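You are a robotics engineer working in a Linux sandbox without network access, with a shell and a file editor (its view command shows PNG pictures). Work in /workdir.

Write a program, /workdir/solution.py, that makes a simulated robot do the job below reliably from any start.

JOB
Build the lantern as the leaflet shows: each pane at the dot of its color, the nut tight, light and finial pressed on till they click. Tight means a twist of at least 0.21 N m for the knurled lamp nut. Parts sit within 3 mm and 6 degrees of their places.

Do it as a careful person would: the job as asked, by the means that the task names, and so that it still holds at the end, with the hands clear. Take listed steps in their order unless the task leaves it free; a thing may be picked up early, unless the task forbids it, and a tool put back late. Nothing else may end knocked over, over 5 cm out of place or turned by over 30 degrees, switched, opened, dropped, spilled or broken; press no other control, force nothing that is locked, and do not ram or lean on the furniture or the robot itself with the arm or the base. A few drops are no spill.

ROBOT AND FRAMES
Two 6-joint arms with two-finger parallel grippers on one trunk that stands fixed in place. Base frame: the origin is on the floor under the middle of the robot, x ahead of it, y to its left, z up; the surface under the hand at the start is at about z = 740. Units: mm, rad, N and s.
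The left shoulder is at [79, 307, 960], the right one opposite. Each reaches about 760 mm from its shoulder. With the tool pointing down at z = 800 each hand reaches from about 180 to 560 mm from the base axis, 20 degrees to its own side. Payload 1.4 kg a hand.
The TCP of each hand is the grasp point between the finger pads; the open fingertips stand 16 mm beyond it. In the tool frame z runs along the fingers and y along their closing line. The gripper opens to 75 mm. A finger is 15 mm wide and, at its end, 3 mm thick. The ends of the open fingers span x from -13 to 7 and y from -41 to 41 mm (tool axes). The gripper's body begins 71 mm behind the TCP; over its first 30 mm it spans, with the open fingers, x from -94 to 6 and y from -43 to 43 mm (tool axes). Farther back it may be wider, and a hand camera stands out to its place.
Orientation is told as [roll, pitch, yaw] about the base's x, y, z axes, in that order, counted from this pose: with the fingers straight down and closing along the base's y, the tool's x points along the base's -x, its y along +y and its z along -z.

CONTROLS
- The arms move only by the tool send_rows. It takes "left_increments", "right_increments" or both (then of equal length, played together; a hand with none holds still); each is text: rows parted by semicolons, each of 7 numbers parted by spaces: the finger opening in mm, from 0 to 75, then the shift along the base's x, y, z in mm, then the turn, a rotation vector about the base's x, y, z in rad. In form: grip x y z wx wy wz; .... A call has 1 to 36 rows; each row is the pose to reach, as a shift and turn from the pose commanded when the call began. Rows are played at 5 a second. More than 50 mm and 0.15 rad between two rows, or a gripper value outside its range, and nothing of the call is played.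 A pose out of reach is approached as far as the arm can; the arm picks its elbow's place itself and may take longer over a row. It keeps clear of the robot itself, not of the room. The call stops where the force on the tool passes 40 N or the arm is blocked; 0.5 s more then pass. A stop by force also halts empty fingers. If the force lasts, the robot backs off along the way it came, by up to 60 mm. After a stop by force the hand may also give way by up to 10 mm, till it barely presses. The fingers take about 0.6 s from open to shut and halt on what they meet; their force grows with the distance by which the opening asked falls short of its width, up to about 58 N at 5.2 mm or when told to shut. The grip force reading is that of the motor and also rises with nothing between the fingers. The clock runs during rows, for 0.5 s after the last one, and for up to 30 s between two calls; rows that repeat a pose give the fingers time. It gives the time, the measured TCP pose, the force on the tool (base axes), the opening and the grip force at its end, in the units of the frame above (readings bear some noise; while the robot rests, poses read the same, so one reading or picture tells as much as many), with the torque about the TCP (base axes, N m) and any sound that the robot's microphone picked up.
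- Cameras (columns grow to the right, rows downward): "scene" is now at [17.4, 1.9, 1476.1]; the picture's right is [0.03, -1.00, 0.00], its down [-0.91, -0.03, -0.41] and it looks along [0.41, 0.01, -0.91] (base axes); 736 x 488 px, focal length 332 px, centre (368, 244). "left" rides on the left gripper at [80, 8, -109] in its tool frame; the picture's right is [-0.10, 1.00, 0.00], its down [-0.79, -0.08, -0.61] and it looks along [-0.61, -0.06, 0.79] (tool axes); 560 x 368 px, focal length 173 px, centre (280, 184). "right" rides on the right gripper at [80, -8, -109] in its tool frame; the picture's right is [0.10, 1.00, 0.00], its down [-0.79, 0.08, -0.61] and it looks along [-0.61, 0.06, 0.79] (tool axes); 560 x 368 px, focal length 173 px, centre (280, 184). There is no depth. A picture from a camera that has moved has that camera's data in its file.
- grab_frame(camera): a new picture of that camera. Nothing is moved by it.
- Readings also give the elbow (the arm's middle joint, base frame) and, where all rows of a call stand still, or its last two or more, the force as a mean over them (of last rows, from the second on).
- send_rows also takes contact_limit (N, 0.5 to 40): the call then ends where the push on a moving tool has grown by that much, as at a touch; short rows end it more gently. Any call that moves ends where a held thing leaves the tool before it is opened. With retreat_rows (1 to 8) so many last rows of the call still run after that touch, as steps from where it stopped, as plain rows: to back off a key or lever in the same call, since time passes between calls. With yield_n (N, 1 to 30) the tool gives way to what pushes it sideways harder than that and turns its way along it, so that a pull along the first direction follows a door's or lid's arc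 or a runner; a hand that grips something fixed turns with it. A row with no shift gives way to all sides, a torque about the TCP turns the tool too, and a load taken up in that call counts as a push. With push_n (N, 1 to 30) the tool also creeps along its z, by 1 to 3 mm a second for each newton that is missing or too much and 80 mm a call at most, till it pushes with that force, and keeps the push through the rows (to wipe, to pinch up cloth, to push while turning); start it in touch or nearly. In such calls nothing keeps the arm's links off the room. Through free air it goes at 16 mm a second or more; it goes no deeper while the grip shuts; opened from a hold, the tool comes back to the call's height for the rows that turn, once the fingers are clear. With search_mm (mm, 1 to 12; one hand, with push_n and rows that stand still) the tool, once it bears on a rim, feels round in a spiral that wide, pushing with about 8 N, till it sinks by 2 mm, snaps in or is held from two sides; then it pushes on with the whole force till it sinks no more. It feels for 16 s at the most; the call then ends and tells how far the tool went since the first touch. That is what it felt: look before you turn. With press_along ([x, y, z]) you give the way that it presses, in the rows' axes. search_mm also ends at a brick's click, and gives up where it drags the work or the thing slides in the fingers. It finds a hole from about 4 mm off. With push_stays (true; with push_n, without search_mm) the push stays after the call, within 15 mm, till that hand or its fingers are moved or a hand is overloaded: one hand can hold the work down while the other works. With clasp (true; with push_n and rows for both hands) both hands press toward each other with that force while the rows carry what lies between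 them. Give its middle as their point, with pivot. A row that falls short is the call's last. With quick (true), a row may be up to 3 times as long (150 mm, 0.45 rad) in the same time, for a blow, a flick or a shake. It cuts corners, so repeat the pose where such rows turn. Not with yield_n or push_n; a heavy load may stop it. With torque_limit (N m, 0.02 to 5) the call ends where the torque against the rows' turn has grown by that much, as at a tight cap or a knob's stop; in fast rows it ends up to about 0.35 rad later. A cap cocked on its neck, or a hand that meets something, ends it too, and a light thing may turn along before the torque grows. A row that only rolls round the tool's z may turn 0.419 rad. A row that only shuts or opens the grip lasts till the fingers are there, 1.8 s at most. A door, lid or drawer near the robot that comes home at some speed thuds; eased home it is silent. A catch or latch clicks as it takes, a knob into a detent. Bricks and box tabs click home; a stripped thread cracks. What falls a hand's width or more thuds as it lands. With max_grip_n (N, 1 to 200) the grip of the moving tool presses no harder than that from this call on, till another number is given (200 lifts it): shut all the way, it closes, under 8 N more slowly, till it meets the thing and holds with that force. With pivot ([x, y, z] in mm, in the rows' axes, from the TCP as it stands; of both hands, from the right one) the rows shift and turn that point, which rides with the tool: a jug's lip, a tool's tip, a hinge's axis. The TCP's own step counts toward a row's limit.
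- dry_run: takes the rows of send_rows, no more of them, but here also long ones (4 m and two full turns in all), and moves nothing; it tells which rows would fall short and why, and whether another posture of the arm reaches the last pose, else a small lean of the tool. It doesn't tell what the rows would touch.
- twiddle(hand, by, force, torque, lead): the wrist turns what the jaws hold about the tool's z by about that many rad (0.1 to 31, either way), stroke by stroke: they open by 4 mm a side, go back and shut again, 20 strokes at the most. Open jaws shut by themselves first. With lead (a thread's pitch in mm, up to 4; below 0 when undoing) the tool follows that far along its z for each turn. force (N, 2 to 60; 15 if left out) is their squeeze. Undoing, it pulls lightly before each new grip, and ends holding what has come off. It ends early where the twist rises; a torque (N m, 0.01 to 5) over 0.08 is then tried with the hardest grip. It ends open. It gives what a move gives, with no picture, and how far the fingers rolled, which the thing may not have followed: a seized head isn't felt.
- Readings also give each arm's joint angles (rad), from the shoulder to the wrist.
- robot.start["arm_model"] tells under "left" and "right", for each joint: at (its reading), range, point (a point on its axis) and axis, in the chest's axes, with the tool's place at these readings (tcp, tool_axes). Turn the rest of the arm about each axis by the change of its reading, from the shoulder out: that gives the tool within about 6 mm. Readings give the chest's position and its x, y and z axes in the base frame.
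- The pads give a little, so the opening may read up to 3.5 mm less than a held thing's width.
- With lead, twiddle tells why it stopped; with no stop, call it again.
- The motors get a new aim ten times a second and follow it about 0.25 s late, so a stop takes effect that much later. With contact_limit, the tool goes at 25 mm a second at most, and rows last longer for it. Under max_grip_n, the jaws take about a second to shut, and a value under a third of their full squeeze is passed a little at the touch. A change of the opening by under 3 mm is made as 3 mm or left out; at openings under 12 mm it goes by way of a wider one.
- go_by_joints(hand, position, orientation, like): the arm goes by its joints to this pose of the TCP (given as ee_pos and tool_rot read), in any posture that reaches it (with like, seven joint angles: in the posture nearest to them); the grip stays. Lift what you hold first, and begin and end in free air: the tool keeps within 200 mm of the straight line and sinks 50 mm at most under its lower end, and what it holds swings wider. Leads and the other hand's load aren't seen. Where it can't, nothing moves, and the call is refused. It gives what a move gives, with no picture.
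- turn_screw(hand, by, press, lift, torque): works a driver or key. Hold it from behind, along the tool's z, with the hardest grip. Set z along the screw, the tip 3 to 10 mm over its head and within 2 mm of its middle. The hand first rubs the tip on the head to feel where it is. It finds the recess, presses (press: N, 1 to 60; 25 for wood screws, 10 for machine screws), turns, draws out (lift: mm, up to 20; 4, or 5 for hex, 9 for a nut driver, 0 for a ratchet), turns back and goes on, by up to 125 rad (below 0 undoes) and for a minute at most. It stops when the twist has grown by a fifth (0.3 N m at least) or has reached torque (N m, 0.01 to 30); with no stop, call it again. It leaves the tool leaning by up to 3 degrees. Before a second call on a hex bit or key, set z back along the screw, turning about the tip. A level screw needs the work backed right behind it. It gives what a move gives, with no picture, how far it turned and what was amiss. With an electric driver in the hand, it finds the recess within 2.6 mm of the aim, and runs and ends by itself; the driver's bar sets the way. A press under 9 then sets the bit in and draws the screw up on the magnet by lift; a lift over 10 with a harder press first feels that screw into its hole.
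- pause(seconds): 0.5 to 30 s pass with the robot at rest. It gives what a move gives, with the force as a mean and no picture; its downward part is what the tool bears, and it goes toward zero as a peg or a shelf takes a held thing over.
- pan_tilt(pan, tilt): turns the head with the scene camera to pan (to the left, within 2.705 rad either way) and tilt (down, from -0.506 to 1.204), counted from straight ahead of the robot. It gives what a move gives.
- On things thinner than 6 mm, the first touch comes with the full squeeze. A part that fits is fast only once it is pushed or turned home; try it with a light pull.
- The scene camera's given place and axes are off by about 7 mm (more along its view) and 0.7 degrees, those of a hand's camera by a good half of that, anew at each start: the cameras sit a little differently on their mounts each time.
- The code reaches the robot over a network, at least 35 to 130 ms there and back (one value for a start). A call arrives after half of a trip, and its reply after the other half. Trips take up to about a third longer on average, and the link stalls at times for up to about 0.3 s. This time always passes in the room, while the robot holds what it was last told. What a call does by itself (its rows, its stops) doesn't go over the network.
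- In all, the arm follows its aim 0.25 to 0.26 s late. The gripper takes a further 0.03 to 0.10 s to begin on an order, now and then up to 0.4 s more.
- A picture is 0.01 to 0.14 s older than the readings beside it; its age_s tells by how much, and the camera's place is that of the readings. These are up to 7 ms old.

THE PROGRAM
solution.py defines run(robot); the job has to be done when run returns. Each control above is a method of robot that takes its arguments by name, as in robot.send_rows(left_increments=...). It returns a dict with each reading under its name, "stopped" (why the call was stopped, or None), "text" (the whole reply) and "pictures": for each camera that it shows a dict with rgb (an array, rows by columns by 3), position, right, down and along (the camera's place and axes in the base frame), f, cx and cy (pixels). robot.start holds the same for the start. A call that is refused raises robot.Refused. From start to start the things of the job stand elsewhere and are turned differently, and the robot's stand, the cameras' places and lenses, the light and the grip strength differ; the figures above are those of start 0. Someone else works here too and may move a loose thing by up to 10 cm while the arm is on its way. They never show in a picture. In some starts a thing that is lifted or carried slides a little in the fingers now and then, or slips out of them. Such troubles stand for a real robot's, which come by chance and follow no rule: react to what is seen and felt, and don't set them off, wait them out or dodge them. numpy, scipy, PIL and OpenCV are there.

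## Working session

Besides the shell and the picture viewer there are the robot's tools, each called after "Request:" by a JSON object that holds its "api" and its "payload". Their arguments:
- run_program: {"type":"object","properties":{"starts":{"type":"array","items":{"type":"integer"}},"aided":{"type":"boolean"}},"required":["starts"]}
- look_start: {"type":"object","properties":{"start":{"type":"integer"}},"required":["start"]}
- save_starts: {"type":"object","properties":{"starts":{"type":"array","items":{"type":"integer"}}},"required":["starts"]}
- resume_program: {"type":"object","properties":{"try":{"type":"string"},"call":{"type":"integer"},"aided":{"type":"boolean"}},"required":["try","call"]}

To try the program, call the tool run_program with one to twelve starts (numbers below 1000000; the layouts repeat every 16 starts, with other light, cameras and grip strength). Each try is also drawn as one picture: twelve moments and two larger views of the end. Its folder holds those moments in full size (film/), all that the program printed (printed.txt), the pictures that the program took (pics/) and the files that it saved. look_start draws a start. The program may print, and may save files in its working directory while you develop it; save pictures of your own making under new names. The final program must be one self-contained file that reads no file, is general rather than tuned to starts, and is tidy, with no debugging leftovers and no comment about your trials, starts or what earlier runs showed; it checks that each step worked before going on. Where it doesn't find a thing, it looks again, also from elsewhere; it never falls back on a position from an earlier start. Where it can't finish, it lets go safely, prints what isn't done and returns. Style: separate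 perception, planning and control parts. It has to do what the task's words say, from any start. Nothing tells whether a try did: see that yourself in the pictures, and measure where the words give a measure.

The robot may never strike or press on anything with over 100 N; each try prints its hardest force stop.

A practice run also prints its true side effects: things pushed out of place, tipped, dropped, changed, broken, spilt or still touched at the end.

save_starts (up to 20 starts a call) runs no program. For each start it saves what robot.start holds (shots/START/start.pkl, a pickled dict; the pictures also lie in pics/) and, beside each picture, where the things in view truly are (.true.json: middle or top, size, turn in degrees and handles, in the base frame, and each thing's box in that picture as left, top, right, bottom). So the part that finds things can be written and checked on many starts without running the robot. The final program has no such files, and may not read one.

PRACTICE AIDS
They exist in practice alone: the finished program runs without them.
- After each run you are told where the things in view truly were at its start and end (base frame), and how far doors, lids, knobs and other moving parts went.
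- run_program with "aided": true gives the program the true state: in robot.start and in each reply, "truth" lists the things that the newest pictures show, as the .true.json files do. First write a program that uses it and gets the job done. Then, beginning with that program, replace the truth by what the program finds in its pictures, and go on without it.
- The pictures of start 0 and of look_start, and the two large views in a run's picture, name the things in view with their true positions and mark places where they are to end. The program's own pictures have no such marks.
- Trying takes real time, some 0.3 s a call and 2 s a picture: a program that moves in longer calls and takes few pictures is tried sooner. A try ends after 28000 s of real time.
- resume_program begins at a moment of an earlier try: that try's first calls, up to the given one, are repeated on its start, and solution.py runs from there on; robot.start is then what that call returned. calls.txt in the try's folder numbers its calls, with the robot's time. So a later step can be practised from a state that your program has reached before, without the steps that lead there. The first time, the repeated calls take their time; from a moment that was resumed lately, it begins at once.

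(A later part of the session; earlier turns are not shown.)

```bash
                order, lead = match_hues(pane_hues(views, panes, world.standing()), dots)
                note('hues', pane_hues(views, panes, world.standing()) / DEG, dots / DEG, order, lead)
                if lead > 0.06:
                    break
        if not views:
            raise Trouble("the colours of the panes cannot be seen")
        for pane, dot in zip(panes, order):
            pane.dot = dot

    def look_at(self, point):
        """A close picture of a point by the nearer free hand, or None."""
        for arm in sorted(self.world.arms, key=lambda arm: length(point - arm.model.linkage.root)):
            for tool in itertools.islice(look_spots(self.world, arm, point), 0 if arm.load else 3):
                if self.mover.try_go({arm: tool}) or self.mover.try_go({self.world.other(arm): rest_pose(self.world.other(arm)), arm: tool}):
                    return arm.picture()
        return None

    def identify(self, view, group, rests=None):
        """Search one view for a group of things on the table, and note where it is; tells whether it was found."""
        world, thing = self.world, group[0]
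        finds = search(view, group, world.standing(group), LOOKS[thing.kind][1][:rests])
        note('search', thing.kind, [round(find.score, 2) for find in finds[:4]], finds[0].pose[:3, 3] if finds else '')
        if not finds or finds[0].score < self.FOUND.get(thing.kind, 0.3):
            return False
        move_all(group, finds[0].pose @ inverse(thing.pose))
        world.things += [member for member in group if member not in world.things]
        thing.place, thing.seated = None, False
        thing.sure = thing.kind not in ("finial", "post") or view.focal < 250
        return True

    def find_in_place(self, view, thing):
        """Check whether a part that got lost has dropped into a place near by."""
        world = self.world
        for place in world.places:
            if place.kind == thing.kind and world.is_free(place) and length((place.pose - thing.pose)[:2, 3]) < 30:
                landmarks, others = world.group(place.carrier), world.standing([thing])
                if set_right(view, landmarks, others)[1] > self.SHOWS:
                    pose, quality = fit_seated([view], Thing(thing.kind, place.pose), others, place.entry + 2)
                    note('in place?', quality, (pose - place.pose)[:3, 3])
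                    if quality > 0.45:
                        thing.pose, thing.place, thing.sure = pose, place, True
                        thing.seated = pose[2, 3] - place.pose[2, 3] < 2
                        return True
        return False

    def look_again(self, thing):
        """Find a part or a fixture that is not where it was believed to be."""
        thing.place, self.views = None, []
        self.look_for(self.world.group(thing), thing.middle)

    def look_for(self, group, near=None, rests=None):
        """Search the table for a group of things, first where it is likeliest."""
        world, thing = self.world, group[0]
        chance = np.ones(len(SPOTS)) if near is None else 0.003 + np.exp(-((SPOTS - near)[:, :2] ** 2).sum(axis=1) / 90 ** 2)
        chance *= world.clearance(SPOTS + UP * 5, group) > 5
        neighbours, taken = cdist(SPOTS, SPOTS) < 110, len(self.views)
        for index in range(taken + 14):
            if index >= taken:
                point = SPOTS[np.argmax((neighbours @ chance) * (chance > 0.1 * chance.max()) + chance)]
                from_head = near is not None and index == (0 if thing.shape.radius > 70 else 2)
                view = self.overview() if from_head else self.look_at(point)
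                chance[np.linalg.norm(SPOTS - point, axis=1) < 50] *= 1.0 if from_head else 0.1
                if view is None:
                    continue
                self.keep(view)
            view = self.views[min(index, len(self.views) - 1)]
            if near is not None and self.find_in_place(view, thing) or self.identify(view, group, rests):
                if thing.sure or near is None:
                    return
                chance = 0.003 + np.exp(-((SPOTS - thing.middle)[:, :2] ** 2).sum(axis=1) / 40 ** 2)
                continue
            seen = shows(view, SPOTS, world.standing(group))
            colour = grown(view.colours.maps[LOOKS[thing.kind][0]] * view.colours.table, 4)
            chance[seen] *= 0.02 + view.sample(colour, view.project(SPOTS[seen])) * 0.7
        raise Trouble(f"the {thing.kind} is nowhere to be seen")


# =============================================================================
# Control, part 3: fitting parts. While one hand works, the other one's camera watches from the side.
# =============================================================================

class Fitter:
    """Picks parts, sets them in their places, and screws the nut home."""

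    SHOWS = 0.3
    PRESS = 26.0
    SNUG, TIGHT = 0.15, 0.3

    def __init__(self, link, world, mover):
        self.link, self.world, self.mover = link, world, mover
        self.watched = False

    @staticmethod
    def lose(thing):
        thing.sure = False
        raise Trouble(f"the {thing.kind} is not where it was")

    def aim(self, arm, thing, radius):
        """Look at a thing from the hand above it, and put its pose and the arm's drift right."""
        view, things, group = arm.picture(), self.world.standing(), self.world.group(thing)
        view.pose = arm.drift @ view.pose
        round_one = len(group) == 1 and lean_of(thing.pose) < 0.3 and HANDLING[thing.kind].turns > 6
        turn = 0.0 if round_one else min(0.4 * radius / group[0].shape.radius, 0.25)
        dump('aim', self.world, arm, [view], thing=thing, radius=radius)
        motion, fit = locate([view], group, things, radius, turn, (3, 3, 2, 0.004, 0.004, 0.08))
        note('aim', thing.kind, fit.quality(), fit.counts, difference(motion @ thing.pose, thing.pose))
        if fit.quality() < self.SHOWS:
            self.lose(group[0])
        level = levelled(motion, group[0].pose)
        move_all(group, level)
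        arm.drift, view.pose = level @ inverse(motion) @ arm.drift, level @ inverse(motion) @ view.pose
        if len(group) > 1:
            motion, fit = locate([view], [thing], things, 2.0, spread=(1, 1, 0.5, 0.015, 0.015, 0.03))
            note('  own', fit.quality(), fit.counts, difference(motion @ thing.pose, thing.pose))
            if fit.quality() < 0.7 * self.SHOWS:
                self.lose(thing)
            thing.pose = motion @ thing.pose

    def pick(self, move):
        arm, thing, grip = move.arm, move.thing, move.grip
        lift = lift_for(thing)
        self.mover.go(arm, shifted(move.tool, UP * HOVER), opening(grip), column(move.tool, lift, 50))
        grasp = inverse(thing.pose) @ move.tool
        for radius, height in ((14.0, 9.0), (4.0, 0.0)):
            self.aim(arm, thing, radius)
            arm.come_down(shifted(inverse(arm.drift) @ thing.pose @ grasp, UP * height))
        miss = apply(inverse(arm.drift @ arm.pose) @ thing.pose @ grasp, Hand.PINCH) - Hand.PINCH
        arm.send(arm.still(2), 0, max_grip_n=HANDLING[thing.kind].squeeze)
        note('shut', miss, brief(arm))
        if not max(1.2, grip.width - 5) < arm.gap < grip.width + 3:
            arm.rise(HOVER, opening(grip))
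            self.lose(thing)
        arm.load, arm.width, arm.in_tool = thing, arm.gap, shifted(inverse(grip.pose), miss * (1, 0, 1))
        thing.place, thing.seated = None, False
        arm.rise(lift)

    def put(self, move):
        """Carry the held part to its place, set it in and let go."""
        arm, thing, place, other = move.arm, move.thing, move.place, self.world.other(move.arm)
        tool = place.pose @ move.spin @ inverse(arm.in_tool)
        spots = watch_spots(self.world, arm, tool, place) if place.carrier else ()
        self.watched = self.mover.go(arm, shifted(tool, UP * (place.entry + 15)), None, column(tool, place.entry + 25, 50), spots)
        if place.carrier:
            self.watched = self.watched or any(self.mover.try_go({other: spot}) for spot in itertools.islice(spots, 6))
            clicked = self.insert(move)
        else:
            arm.sink(25)
        arm.load = None
        thing.pose = place.pose @ move.spin
        thing.place, thing.sure = (place, True) if place.carrier else (None, False)
        arm.rise(HOVER, arm.gap + 16)
        if place.carrier:
            self.check_seat(arm, thing, clicked)

    def pictures(self, arm):
        views = [arm.picture()]
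        if self.watched:
            views.append(self.world.other(arm).picture())
            views[1].blockers.append((Hand.shape(arm.side, round(arm.gap)), inverse(views[1].pose) @ views[0].tool, 2.0))
        return views

    def measure(self, move, slide=2.5):
        """See how the held part stands to its fixture, and put both and the arm's drift right."""
        arm, landmarks, views = move.arm, self.world.group(move.place.carrier), self.pictures(move.arm)
        dump('measure', self.world, arm, views, landmarks=landmarks, slide=slide)
        for slide in (slide, 14.0):
            seen = fit_load(views, move.thing.kind, arm.in_tool, arm.model.mount(), landmarks, self.world.standing(), slide)
            note('  measure', seen.part, seen.marks, 'slid', difference(seen.slid @ landmarks[0].pose, landmarks[0].pose)[[0, 1, 5]],
                 'dG', difference(seen.in_tool, arm.in_tool), 'drift', difference(seen.tool, views[0].tool)[:3])
            if seen.marks < 0.8 * self.SHOWS:
                self.lose(landmarks[0])
            if seen.part > self.SHOWS:
                move_all(landmarks, levelled(seen.slid, landmarks[0].pose))
                arm.in_tool, arm.drift = seen.in_tool, seen.tool @ inverse(views[0].tool)
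                return
        raise Trouble(f"the {move.thing.kind} has shifted in the hand")

    @staticmethod
    def offset(move):
        """How far the held part's tip is from where it is to end."""
        return apply(move.arm.load_pose, move.place.tip) - apply(move.place.pose, move.place.tip)

    def align(self, move, height, tries=4):
        """Bring the held part to that height above its place, till its tip is seen to be over it."""
        arm, tolerance = move.arm, HANDLING[move.thing.kind].tolerance
        for attempt in range(tries):
            goal = shifted(move.place.pose @ move.spin, UP * height)
            arm.settle(inverse(arm.drift) @ goal @ inverse(arm.in_tool), apply(arm.in_tool, move.place.tip), 0.8 * tolerance)
            self.measure(move)
            miss = self.offset(move) - UP * height
            note('align', miss, difference(arm.load_pose, goal)[3:] / DEG)
            if length(miss[:2]) < tolerance * (1 + attempt / tries) and abs(miss[2]) < 2:
                break

    def insert(self, move):
        """Lower the held part into its place, and press it home if it is one that clicks; tells whether it did."""
        arm, place, snap = move.arm, move.place, HANDLING[move.thing.kind].snap
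        enough = min(place.gates[-1] - 3, snap + 8)
        gate = place.entry
        self.measure(move, 6.0)
        for attempt in range(5):
            self.align(move, gate + 3.5)
            for feel in (False, True):
                if feel:
                    arm.send(arm.still(3), search_mm=3, **arm.pushing(5))
                    note('felt', self.offset(move), brief(arm))
                arm.sink(self.offset(move)[2] + (-snap if snap else 2))
                note('sank', self.offset(move), brief(arm))
                if self.offset(move)[2] > enough:
                    self.measure(move)
                height = self.offset(move)[2]
                if height <= enough:
                    return snap > 0 and arm.press(height + 5, self.PRESS)
                gate = min((gate for gate in place.gates if gate > height - 3), default=place.entry)
                note('blocked', self.offset(move), gate)
                if height < gate - 3 or (move.thing.kind == "roof" and gate == place.gates[-1]):
                    break
            arm.rise(gate + 8 - height, speed=50)
        raise Trouble(f"the {move.thing.kind} does not go in")

    def check_seat(self, arm, thing, clicked):
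        """See whether a part that was let go sits in its place."""
        things, landmarks = self.world.standing(), self.world.group(thing)
        landmarks.remove(thing)
        views = self.pictures(arm)
        dump('seat', self.world, arm, views, thing=thing, landmarks=landmarks)
        views = [view for view in views if set_right(view, landmarks, things)[1] > 0.8 * self.SHOWS]
        if not views:
            self.lose(landmarks[0])
        pose, quality = fit_seated(views, thing, things)
        note('seat', thing.kind, clicked, len(views), quality, difference(pose, thing.pose))
        thing.seated = clicked or (quality > 0.7 * self.SHOWS and pose[2, 3] - thing.pose[2, 3] < 2)
        if not thing.seated:
            thing.pose = pose
            if quality <= 0.7 * self.SHOWS:
                self.lose(thing)
            raise Trouble(f"the {thing.kind} is not home")

    def screw_home(self, nut):
        """Turn the nut down its thread stroke by stroke, and tighten it."""
        arm, grip, (low, high) = plan_strokes(self.world, nut)
        note('strokes', arm.name, low / DEG, high / DEG)
        landmarks, start = self.world.group(nut), high - 0.2

        def arc(first, last, step, lift=0.0):
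            angles = np.linspace(first, last, math.ceil(abs(last - first) / step) + 1)[1:]
            tools = np.array([upright(nut.pose[:3, 3] + UP * lift, angle) @ grip.pose for angle in angles])
            return inverse(arm.drift) @ tools

        def swing(first, bias):
            """With open fingers, go a little past the start of the stroke and come forward to it."""
            tools = np.concatenate([arc(first, high, 0.36, 3.0), arc(high, high + 1e-6, 1, 3.0), arc(high, start, 0.07)])
            tools[:, :3, 3] += np.linspace(0, 1, len(tools))[:, None].clip(0, 0.5) * 2 * bias
            rows = arm.model.joints(tools)[0]
            arm.send(np.vstack([arm.still(1), rows, rows[-1]]), 48, quick=True)

        def miss():
            view = arm.picture()
            view.pose = arm.drift @ view.pose
            dump('screw', self.world, arm, [view], landmarks=landmarks)
            motion, quality = set_right(view, landmarks, self.world.standing())
            if quality < self.SHOWS:
                self.lose(landmarks[0])
            arm.drift = motion @ arm.drift
            nut.pose = shifted(nut.pose, UP * 0.5 * (fit_seated([view], nut, self.world.standing(), 1.1)[0] - nut.pose)[2, 3])
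            error = apply(arc(high, start, 1)[-1], Hand.PINCH) - apply(arm.pose, Hand.PINCH)
            note('  swung', quality, error, 'nut', nut.pose[2, 3] - BASE_TOP, 'drift', difference(arm.drift @ arm.pose, arm.pose))
            return error

        arm.drift = np.eye(4)
        sweep = arc(low - 0.1, high, 0.4)
        self.mover.go(arm, shifted(arc(high, start, 1)[-1], UP * HOVER), 48, np.concatenate([sweep, frame(UP * HOVER) @ sweep]))
        miss()
        arm.come_down(shifted(arc(high, start, 1)[-1], UP * 3))
        bias, reached, snug, turned = np.zeros(3), start, False, 0.0
        while turned < 2 * math.pi * ((THREAD_START - NUT_SEAT) / PITCH + 4):
            for attempt in range(4):
                swing(start if attempt else reached, bias * (attempt == 0))
                error = miss()
                bias += 0.8 * error * (attempt == 0 and turned > 0)
                if length(error[:2]) < 2 and abs(error[2]) < 1.3:
                    break
            before, tool = arm.reading("ft_torque")[2], arm.pose
            rows = arm.model.joints(arc(start, low, 0.06 if snug else 0.14))[0]
            if snug:
                rows = rows[:32]
            stopped = arm.send(np.vstack([arm.still(1), rows]), 0, max_grip_n=58, **arm.pushing(8 if snug else 3),
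                               torque_limit=self.TIGHT if snug else self.SNUG)
            reached = start + wrap(difference(arm.pose, tool)[5] + 2) - 2
            turned += start - reached
            note('stroke', stopped, (start - reached) / DEG, turned / DEG, before, brief(arm))
            if arm.gap < grip.width - 5:
                self.lose(nut)
            if stopped and snug and nut.pose[2, 3] < BASE_TOP + NUT_SEAT + 1.5:
                return arm.rise(HOVER, 48)
            nut.pose[2, 3] = max(BASE_TOP + NUT_SEAT, nut.pose[2, 3] - PITCH * (start - reached) / (2 * math.pi))
            snug = stopped or (snug and nut.pose[2, 3] < BASE_TOP + NUT_SEAT + 0.5)
        arm.rise(HOVER, 48)
        raise Trouble("the nut does not come tight")
E
cat > dev/p9_job.py <<'E'


# =============================================================================
# The job.
# =============================================================================

class Job:
    """Builds the lantern step by step, and gets over what goes wrong on the way."""

    PATIENCE = 6

    def __init__(self, robot):
        self.link = Link(robot)
        self.world = World([Arm(self.link, name) for name in SIDES])
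        self.mover = Mover(self.link, self.world)
        self.scout = Scout(self.link, self.world, self.mover)
        self.fitter = Fitter(self.link, self.world, self.mover)
        self.steps, self.nut_tight = [], False
        self.move = NO_MOVE

    def prepare(self):
        self.steps = leaflet_steps(self.scout.survey())
        self.world.places += [place for places in self.steps for place in places]

    def build(self):
        for places in self.steps:
            self.persist(lambda: self.fill(places))
            if places[0].kind == "nut":
                self.persist(lambda: self.tighten(places))
            print(f"done: {places[0].kind}")

    def persist(self, work):
        """Do a piece of work; after a trouble, draw back and go on from how things then stand."""
        for attempt in range(self.PATIENCE):
            try:
                if attempt:
                    self.draw_back()
                return work()
            except Trouble as trouble:
                note('TROUBLE', trouble)
                print(f"trouble: {trouble}")
        raise Trouble("too many troubles at one step")

    def draw_back(self):
        """Lift the working hand clear, find what got lost, and put down what is still held."""
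        world, arm = self.world, self.move.arm
        if arm:
            if arm.load and not arm.holds:
                arm.load.pose, arm.load.sure, arm.load = arm.load_pose, False, None
            clear = self.move.place.pose[2, 3] + self.move.place.entry + 25 - arm.load_pose[2, 3] if arm.load else 0.0
            arm.rise(max(HOVER, min(clear, 200.0)), None if arm.load else min(arm.gap + 16, Hand.OPEN))
        for thing in world.standing():
            if not thing.sure and thing.kind != "finial":
                self.scout.look_again(thing)
        if arm and arm.load:
            self.put_aside(arm)

    def put_aside(self, arm):
        """Set the held part in a rack or on the table, to take it anew."""
        world, thing = self.world, arm.load
        racks = [place for place in world.places
                 if place.kind == thing.kind and place.carrier.kind in RACKS and world.is_free(place)]
        for place in racks + table_places(world, thing, arm.pose[:3, 3]):
            tool = Reach(world, arm, thing, place.pose, place.entry + 25, [self.move.grip]).best(0)[1]
            if tool is not None:
                self.move = self.move._replace(place=place, spin=inverse(place.pose) @ tool @ inverse(self.move.grip.pose))
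                return self.fitter.put(self.move)
        raise Trouble(f"there is no room to put the {thing.kind} down")

    def fill(self, places):
        world = self.world
        for _ in range(4 * len(places)):
            wanted = [place for place in places if not world.is_filled(place)]
            if not wanted:
                return
            things = [thing for thing in world.of_kind(places[0].kind)
                      if not (thing.place in places and world.is_filled(thing.place))]
            astray = [thing for thing in things if thing.place in places]
            if self.move.aim in wanted and self.move.thing.place is self.move.place is not self.move.aim:
                things, wanted = [self.move.thing], [self.move.aim]
            elif astray:
                things = astray[:1]
            wanted = [place for place in wanted if any(thing.dot == place.dot and (thing.place is place or world.is_free(place))
                                                       for thing in things)]
            for thing in things:
                if not thing.sure:
                    self.scout.look_again(thing)
            spare = [place for place in world.places if place.kind == places[0].kind and world.is_free(place)]
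            move = plan_move(world, things, wanted, spare) if wanted else NO_MOVE
            if move is NO_MOVE:
                raise Trouble(f"no hand can bring a {places[0].kind} to its place")
            note('MOVE', move.thing.kind, move.arm.name, move.cost, 'tilt', lean_of(move.grip.pose @ frame(turn=(math.pi, 0, 0))) / DEG,
                 'from', move.thing.pose[:3, 3], 'to', move.place.pose[:3, 3], 'stage' * (move.place is not move.aim), 'clock', self.link.readings.get('clock'))
            checkpoint(self)
            self.move = move
            self.fitter.pick(move)
            self.fitter.put(move)
        raise Trouble(f"the {places[0].kind} does not get to its place")

    def tighten(self, places):
        self.fill(places)
        checkpoint(self)
        self.fitter.screw_home(self.world.of_kind("nut")[0])
        self.nut_tight = True

    def finish(self):
        """Let go of whatever is held, take the hands away, and say what is not done."""
        for ending in (self.let_go, self.mover.rest):
            try:
                ending()
            except Trouble as trouble:
                print(f"trouble: {trouble}")
        undone = [place.kind for places in self.steps for place in places if not self.world.is_filled(place)]
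        undone += ["tightening the nut"] * (not self.nut_tight) if self.steps else ["everything"]
        print("not done: " + ", ".join(undone) if undone else "the lantern is built")

    def let_go(self):
        for arm in self.world.arms:
            if arm.load:
                arm.sink(arm.load_pose[2, 3] - TABLE)
                arm.load = None
                arm.rise(2 * HOVER, arm.gap + 16)


def run(robot):
    job = Job(robot)
    try:
        job.prepare()
        job.build()
    except Trouble as trouble:
        print(f"stopped: {trouble}")
    job.finish()
E
cat > dev/x1.py <<'E'
"""dev harness: logging, dumps, checkpoints"""
import io,traceback
_R=[None]
def note(*a):
    if _R[0]: _R[0].note(*[np.round(x,2) if isinstance(x,(np.ndarray,float)) else x for x in a])
def begin(robot,n=0):
    _R[0]=rec.Recorder(robot,n); return _R[0]
def brief(arm,r=None):
    r=r or arm.link.readings; h=arm.name
    return 'F %s T %s gap %.1f/%.0f %s'%(np.round(r.get(h+'_mean force',r[h+'_wrist_force']),1),np.round(r[h+'_ft_torque'],2),arm.gap,r[h+'_grip_force'],extra(r))
def extra(r):
    return ' | '.join(l for l in r['text'].split('\n') if not l.startswith(('left_','right_','clock','chest','head','left joints','right joints')))
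class _P(pickle.Pickler):
    def persistent_id(s,o):
        if isinstance(o,Link): return ('link',)
        if isinstance(o,Shape):
            for k,v in SHAPES.items():
                if v is o: return ('shape',k)
        if isinstance(o,View): return ('view',)
class _U(pickle.Unpickler):
    link=None
    def persistent_load(s,p): return s.link if p[0]=='link' else SHAPES[p[1]] if p[0]=='shape' else None
    def find_class(s,m,n): return globals()[n] if m in('lib','__main__','solution') else super().find_class(m,n)
def _dumps(o): b=io.BytesIO(); _P(b).dump(o); return b.getvalue()
def _loads(b,link=None): u=_U(io.BytesIO(b)); u.link=link; return u.load()
def dump(tag,W,arm,views,**kw):
    if _R[0] and _R[0].robot.__class__.__name__!='Mock':
        d=dict(tag=tag,n=_R[0].n,things=W.standing(),kind=arm.load and arm.load.kind,in_tool=arm.in_tool,side=arm.side,gaps=(arm.gap,W.other(arm).gap),
               mounts=(arm.model.mount(),W.other(arm).model.mount()),poses=[v.pose for v in views],tools=[v.tool for v in views],**kw)
        with open('dumps.pkl','ab') as f: pickle.dump(_dumps(d),f)
def checkpoint(job):
    if _R[0] and _R[0].robot.__class__.__name__!='Mock':
        os.makedirs('ck',exist_ok=True) if False else None
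        with open('cks.pkl','ab') as f: pickle.dump((_R[0].n,_dumps(job)),f)
        note('checkpoint')
def loads(path):
    f=open(path,'rb')
    while True:
        try: yield pickle.load(f)
        except EOFError: return
def rundir(run): return sorted(glob.glob(f'/workdir/runs/{run}*'))[0]
def restore(robot,run,n=None):
    cks=dict(loads(rundir(run)+'/cks.pkl')); n=min(cks) if n is None else n
    job=_loads(cks[n],Link(robot)); job.scout.views=[]; return job
E
cat > dev/bench.py <<'E'
"""offline replay of measurements"""
def cases(run,tag='measure'):
    L=rec.read(run)
    for d in map(_loads,loads(rundir(run)+'/dumps.pkl')):
        if d['tag']!=tag: continue
        k=len(d['poses']); d['pics']=[list(L[d['n']-k+1+i][3]['pictures'].values())[0] for i in range(k)]; d['run']=run
        yield d
def scene(d):
    vs=[View(p) for p in d['pics']]
    for v,P,T,g,M,s in zip(vs,d['poses'],d['tools'],d['gaps'],d['mounts'],(d['side'],-d['side'])):
        v.pose=P.copy(); v.tool=T; v.blockers=[(Hand.shape(s,round(g)),inverse(M),1.5)]
    if len(vs)>1: vs[1].blockers.append((Hand.shape(d['side'],round(d['gaps'][0])),inverse(vs[1].pose)@vs[0].tool,2.0))
    return vs
def overlay(v,group,things,sc=2,half=None,centre=None,label=None):
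    im=cv2.resize(v.rgb[:,:,::-1].clip(0,255).astype(np.uint8),None,fx=sc,fy=sc,interpolation=cv2.INTER_CUBIC)
    for i,t in enumerate(group):
        for p in v.project(Outline(v,[t],things).points): cv2.circle(im,tuple(int(round(x)) for x in (p+0.5)*sc-0.5),1,(255,0,255) if i else (255,255,0),-1)
    if half:
        h=np.broadcast_to(half,2); c=np.clip(v.project(group[0].middle if centre is None else centre),h,v.size-h).astype(int); im=im[(c[1]-h[1])*sc:(c[1]+h[1])*sc,(c[0]-h[0])*sc:(c[0]+h[0])*sc].copy()
    im=im[::-1,::-1].copy() if v.focal<250 else im
    if label: cv2.putText(im,str(label),(3,14),0,0.5,(0,255,255),1)
    return im
E
cat > dev/lib.py <<'E'
exec(open('/workdir/dev/load.py').read())
import rec
exec(compile(open('/workdir/dev/x1.py').read(),'/workdir/dev/x1.py','exec'))
exec(compile(open('/workdir/dev/bench.py').read(),'/workdir/dev/bench.py','exec'))
E
python - <<'E'
s=open('/workdir/dev/p5b_find.py').read()
s=s.replace('''    """The pose at which the leaflet's border has card inside and bare table outside, or None."""''','''    """The pose at which the leaflet's border best has card inside and bare table outside."""''')
s=s.replace("best = Find(0.35, None)","best = Find(-1.0, None)").replace("    return best\n\n\ndef shows","    return best.pose\n\n\ndef shows")
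open('/workdir/dev/p5b_find.py','w').write(s)
E
cat > tmp/d6.py <<'E'
import sys,json; sys.path.insert(0,'/workdir/dev')
from lib import *
for s in range(16):
    d=pickle.load(open(f'shots/{s}/start.pkl','rb')); v=View(d['pictures']['scene']); things=[Thing('stand',np.eye(4))]; G={}
    for kind in ('base','pane rack'):
        g=G[kind]=as_delivered(kind); F=search(v,g,things,LOOKS[kind][1]); move_all(g,F[0].pose); things+=g
    dots=dot_hues([v],G['base'][0],things); q=set_right(v,G['pane rack'],things)[1]; P=G['pane rack'][1:]; h=pane_hues([v],P,things); o,lead=match_hues(h,dots)
    tr=[t for t in json.load(open(f'shots/{s}/pics/000_scene.true.json'))['things'] if 'pane' in t['name']]
    nm=[min(tr,key=lambda t:length(np.array(t['centre'])-p.middle))['name'].split()[0] for p in P]; k=np.argsort(nm)
    print(s,'%.2f'%q,(h[k]/DEG).round(),(dots[o[k]]/DEG).round(),'%.3f'%lead)
print(sorted(nm))
E
python tmp/d6.py; for c in left right; do python - <<E
import sys; sys.path.insert(0,'/workdir/dev')
from lib import *
for s in range(0,16,2):
    d=pickle.load(open(f'/workdir/shots/{s}/start.pkl','rb')); f=fit_mount(View(d['pictures']['$c']),SIDES['$c'],75); print('%.2f'%f.quality(),f.values,end=' | ')
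E
done
```

```text
0 0.45 [  47. -149.  -42.   43.   -3.  -67.] [ 106. -130.   nan   47.   -8.  -64.] 0.133
1 0.44 [  66. -147.  -39.   45.   -4.  -64.] [  91. -120.   nan   48.   -8.  -68.] 0.250
2 0.33 [  77. -155.  -43.   42.   -4.   33.] [ 106. -142.  -73.   54.   -4.   nan] 0.087
3 0.45 [ 101. -156.  -42.   44.   -3.  -69.] [ 105. -139.  -47.   52.   -4.  -72.] 0.409
4 0.45 [  95. -144.  -36.   47.   -6.  -66.] [  97. -128.  -46.   50.   -6.  -70.] 0.441
5 0.53 [  98. -151.  -39.   42.   -4.  -67.] [ 109. -145.   nan   54.   -2.  -74.] 0.356
6 0.45 [ 100. -152.  -37.   44.   -6.   30.] [  94. -115.  -65.   46.   -8.   nan] 0.076
7 0.48 [  61. -149.  -41.   47.   -4.  -67.] [ 101. -132.   nan   52.   -7.  -70.] 0.260
8 0.51 [  99. -145.  -42.   41.   -4.  -68.] [ 102. -135.  -46.   52.   -4.  -71.] 0.400
9 0.55 [ 101. -148.  -39.   50.   -2.  -68.] [ 103. -134.  -41.   44.   -8.  -66.] 0.442
10 0.28 [151. -43. -42. -46. -44. -45.] [ 102.  -11.   48. -128.  -43.  -64.] 0.002
11 0.52 [ 104. -151.  -40.   41.   -4.  -69.] [ 106. -138.  -49.   53.   -4.  -73.] 0.438
12 0.54 [ 107. -153.  -41.   47.   -3.  -70.] [ 40. -32. -30.  16. -13. -31.] 0.011
13 0.43 [ 65.   2. -38.  54.   1. -51.] [ 111.   -1.  -72.   53.  -47. -143.] 0.030
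14 0.52 [ 100. -145.  -34.   51.   -5.  -65.] [ 111. -145.  -46.   55.   -1.  -74.] 0.506
15 0.45 [  95. -153.  -38.   43.   35.  -67.] [ 91. -76. -35.  35. -18. -60.] 0.273
['blue', 'green', 'orange', 'purple', 'red', 'yellow']
0.89 [-2.338  2.021 -2.981 -0.002 -0.003 -0.005] | 0.91 [-0.033  2.878  3.046 -0.004  0.001  0.001] | 0.86 [-2.807  3.11  -1.766  0.001 -0.002  0.002] | 0.84 [ 0.145 -1.361  4.799  0.001 -0.001 -0.001] | 0.87 [ 0.571  4.41   0.97  -0.002  0.     0.001] | 0.86 [-2.436  0.295  4.437  0.001 -0.002 -0.002] | 0.89 [ 0.545 -0.161 -8.279  0.001  0.001  0.002] | 0.91 [-0.259 -3.534  2.772  0.     0.001  0.001] | 0.90 [ 0.83  -1.427  4.4    0.003 -0.001 -0.002] | 0.80 [-2.206 -1.39  -2.943 -0.002 -0.001  0.   ] | 0.77 [-3.641  0.485  3.098  0.001 -0.     0.002] | 0.91 [ 1.497 -0.679  0.716  0.003  0.001  0.   ] | 0.90 [ 5.187  1.68  -6.897 -0.001  0.003 -0.001] | 0.82 [-4.408 -4.904  1.176  0.002 -0.003 -0.001] | 0.81 [ 0.385 -1.929 -1.772  0.    -0.    -0.001] | 0.76 [ 0.143 -0.72   0.303  0.001 -0.    -0.   ] | 
```

```bash
cd /workdir; ls -la . dev tmp | head -120; wc -l dev/*.py
```

```text
.:
total 40
drwxr-xr-x  9 agent agent 4096 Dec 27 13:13 .
drwxr-xr-x 22 root  root  4096 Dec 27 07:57 ..
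drwxr-xr-x  3 agent agent 4096 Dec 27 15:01 dev
drwxr-xr-x  4 agent agent 4096 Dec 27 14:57 old
drwxr-xr-x  2 agent agent 4096 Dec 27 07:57 pics
drwxr-xr-x 34 agent agent 4096 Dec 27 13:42 runs
drwxr-xr-x 18 agent agent 4096 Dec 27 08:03 shots
-rw-r--r--  1 agent agent 1960 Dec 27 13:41 solution.py
drwxr-xr-x  3 agent agent 4096 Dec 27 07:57 start0
drwxr-xr-x  2 agent agent 4096 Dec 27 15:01 tmp

dev:
total 188
drwxr-xr-x 3 agent agent  4096 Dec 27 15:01 .
drwxr-xr-x 9 agent agent  4096 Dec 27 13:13 ..
drwxr-xr-x 2 agent agent  4096 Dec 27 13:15 __pycache__
-rw-r--r-- 1 agent agent  1402 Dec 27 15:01 bench.py
-rw-r--r-- 1 agent agent  4054 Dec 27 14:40 geo.py
-rw-r--r-- 1 agent agent  1876 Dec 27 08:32 kin.py
-rw-r--r-- 1 agent agent   213 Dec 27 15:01 lib.py
-rw-r--r-- 1 agent agent   240 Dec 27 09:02 load.py
-rw-r--r-- 1 agent agent  1007 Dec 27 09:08 mont.py
-rw-r--r-- 1 agent agent  8765 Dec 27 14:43 p1_geom.py
-rw-r--r-- 1 agent agent 10857 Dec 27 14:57 p2_arm.py
-rw-r--r-- 1 agent agent 10055 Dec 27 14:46 p3_vision.py
-rw-r--r-- 1 agent agent  8412 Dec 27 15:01 p4_parts.py
-rw-r--r-- 1 agent agent  8734 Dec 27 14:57 p5_see.py
-rw-r--r-- 1 agent agent  8905 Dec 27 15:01 p5b_find.py
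-rw-r--r-- 1 agent agent 20203 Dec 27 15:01 p6_plan.py
-rw-r--r-- 1 agent agent 10418 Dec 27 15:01 p7_control.py
-rw-r--r-- 1 agent agent 23739 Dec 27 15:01 p8_skills.py
-rw-r--r-- 1 agent agent  6027 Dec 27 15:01 p9_job.py
-rw-r--r-- 1 agent agent  1106 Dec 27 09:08 rec.py
-rw-r--r-- 1 agent agent  2915 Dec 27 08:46 rig.py
-rwxr-xr-x 1 agent agent   155 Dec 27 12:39 tr.sh
-rw-r--r-- 1 agent agent  2362 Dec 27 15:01 x1.py

tmp:
total 78708
drwxr-xr-x 2 agent agent     4096 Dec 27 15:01 .
drwxr-xr-x 9 agent agent     4096 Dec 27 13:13 ..
-rw-r--r-- 1 agent agent  2214571 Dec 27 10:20 a.png
-rw-r--r-- 1 agent agent     1152 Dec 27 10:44 a1.py
-rw-r--r-- 1 agent agent     1183 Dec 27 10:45 a2.py
-rw-r--r-- 1 agent agent      773 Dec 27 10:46 a3.py
-rw-r--r-- 1 agent agent      487 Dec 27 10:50 a4.py
-rw-r--r-- 1 agent agent      737 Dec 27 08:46 an1.py
-rw-r--r-- 1 agent agent  2877441 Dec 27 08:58 b.png
-rw-r--r-- 1 agent agent      557 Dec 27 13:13 b1.py
-rw-r--r-- 1 agent agent      303 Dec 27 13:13 b2.py
-rw-r--r-- 1 agent agent  1497256 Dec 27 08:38 c.png
-rw-r--r-- 1 agent agent      641 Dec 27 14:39 c1.py
-rw-r--r-- 1 agent agent     1528 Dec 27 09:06 c4.py
-rw-r--r-- 1 agent agent   152681 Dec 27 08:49 cal1.pkl
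-rw-r--r-- 1 agent agent     2836 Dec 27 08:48 cal1.py
-rw-r--r-- 1 agent agent  1256147 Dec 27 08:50 cal2.pkl
-rw-r--r-- 1 agent agent      607 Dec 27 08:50 cal2.py
-rw-r--r-- 1 agent agent   165195 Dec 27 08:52 cal3.pkl
-rw-r--r-- 1 agent agent     2961 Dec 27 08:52 cal3.py
-rw-r--r-- 1 agent agent      969 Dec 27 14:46 d1.py
-rw-r--r-- 1 agent agent      920 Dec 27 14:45 d2.py
-rw-r--r-- 1 agent agent      366 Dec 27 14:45 d3.py
-rw-r--r-- 1 agent agent      958 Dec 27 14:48 d4.py
-rw-r--r-- 1 agent agent      590 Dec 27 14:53 d5.py
-rw-r--r-- 1 agent agent      842 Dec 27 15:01 d6.py
-rw-r--r-- 1 agent agent     3954 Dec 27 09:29 dims.py
-rw-r--r-- 1 agent agent     1984 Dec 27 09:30 dims2.py
-rw-r--r-- 1 agent agent     1202 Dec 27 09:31 dims3.py
-rw-r--r-- 1 agent agent     3451 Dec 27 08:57 fing.py
-rw-r--r-- 1 agent agent   306438 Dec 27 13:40 fr.pkl
-rw-r--r-- 1 agent agent     2176 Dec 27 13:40 fr.py
-rw-r--r-- 1 agent agent     2158 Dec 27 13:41 fr2.py
-rw-r--r-- 1 agent agent      590 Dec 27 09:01 k1.py
-rw-r--r-- 1 agent agent      985 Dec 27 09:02 k2.py
-rw-r--r-- 1 agent agent      978 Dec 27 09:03 k3.py
-rw-r--r-- 1 agent agent      658 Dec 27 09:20 k4.py
-rw-r--r-- 1 agent agent   962199 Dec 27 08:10 leaf.png
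-rw-r--r-- 1 agent agent  2677374 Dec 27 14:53 m.png
-rw-r--r-- 1 agent agent  1916504 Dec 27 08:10 m0.png
-rw-r--r-- 1 agent agent  1952852 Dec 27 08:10 m1.png
-rw-r--r-- 1 agent agent  2087702 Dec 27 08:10 m2.png
-rw-r--r-- 1 agent agent  2067773 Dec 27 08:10 m3.png
-rw-r--r-- 1 agent agent      506 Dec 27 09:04 ov.py
-rw-r--r-- 1 agent agent 59376145 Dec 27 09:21 post.pkl
-rw-r--r-- 1 agent agent     1207 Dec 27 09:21 post.py
-rw-r--r-- 1 agent agent      986 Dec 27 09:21 post2.py
-rw-r--r-- 1 agent agent     2911 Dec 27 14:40 s1.py
-rw-r--r-- 1 agent agent      465 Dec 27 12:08 t1.py
-rw-r--r-- 1 agent agent      497 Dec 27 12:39 t2.py
-rw-r--r-- 1 agent agent   905925 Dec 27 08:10 table.png
-rw-r--r-- 1 agent agent      774 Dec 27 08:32 ws.py
    22 dev/bench.py
    67 dev/geo.py
    41 dev/kin.py
     4 dev/lib.py
     5 dev/load.py
    19 dev/mont.py
   244 dev/p1_geom.py
   207 dev/p2_arm.py
   193 dev/p3_vision.py
   188 dev/p4_parts.py
   155 dev/p5_see.py
   173 dev/p5b_find.py
   398 dev/p6_plan.py
   223 dev/p7_control.py
   438 dev/p8_skills.py
   132 dev/p9_job.py
    28 dev/rec.py
    57 dev/rig.py
    44 dev/x1.py
  2638 total
```

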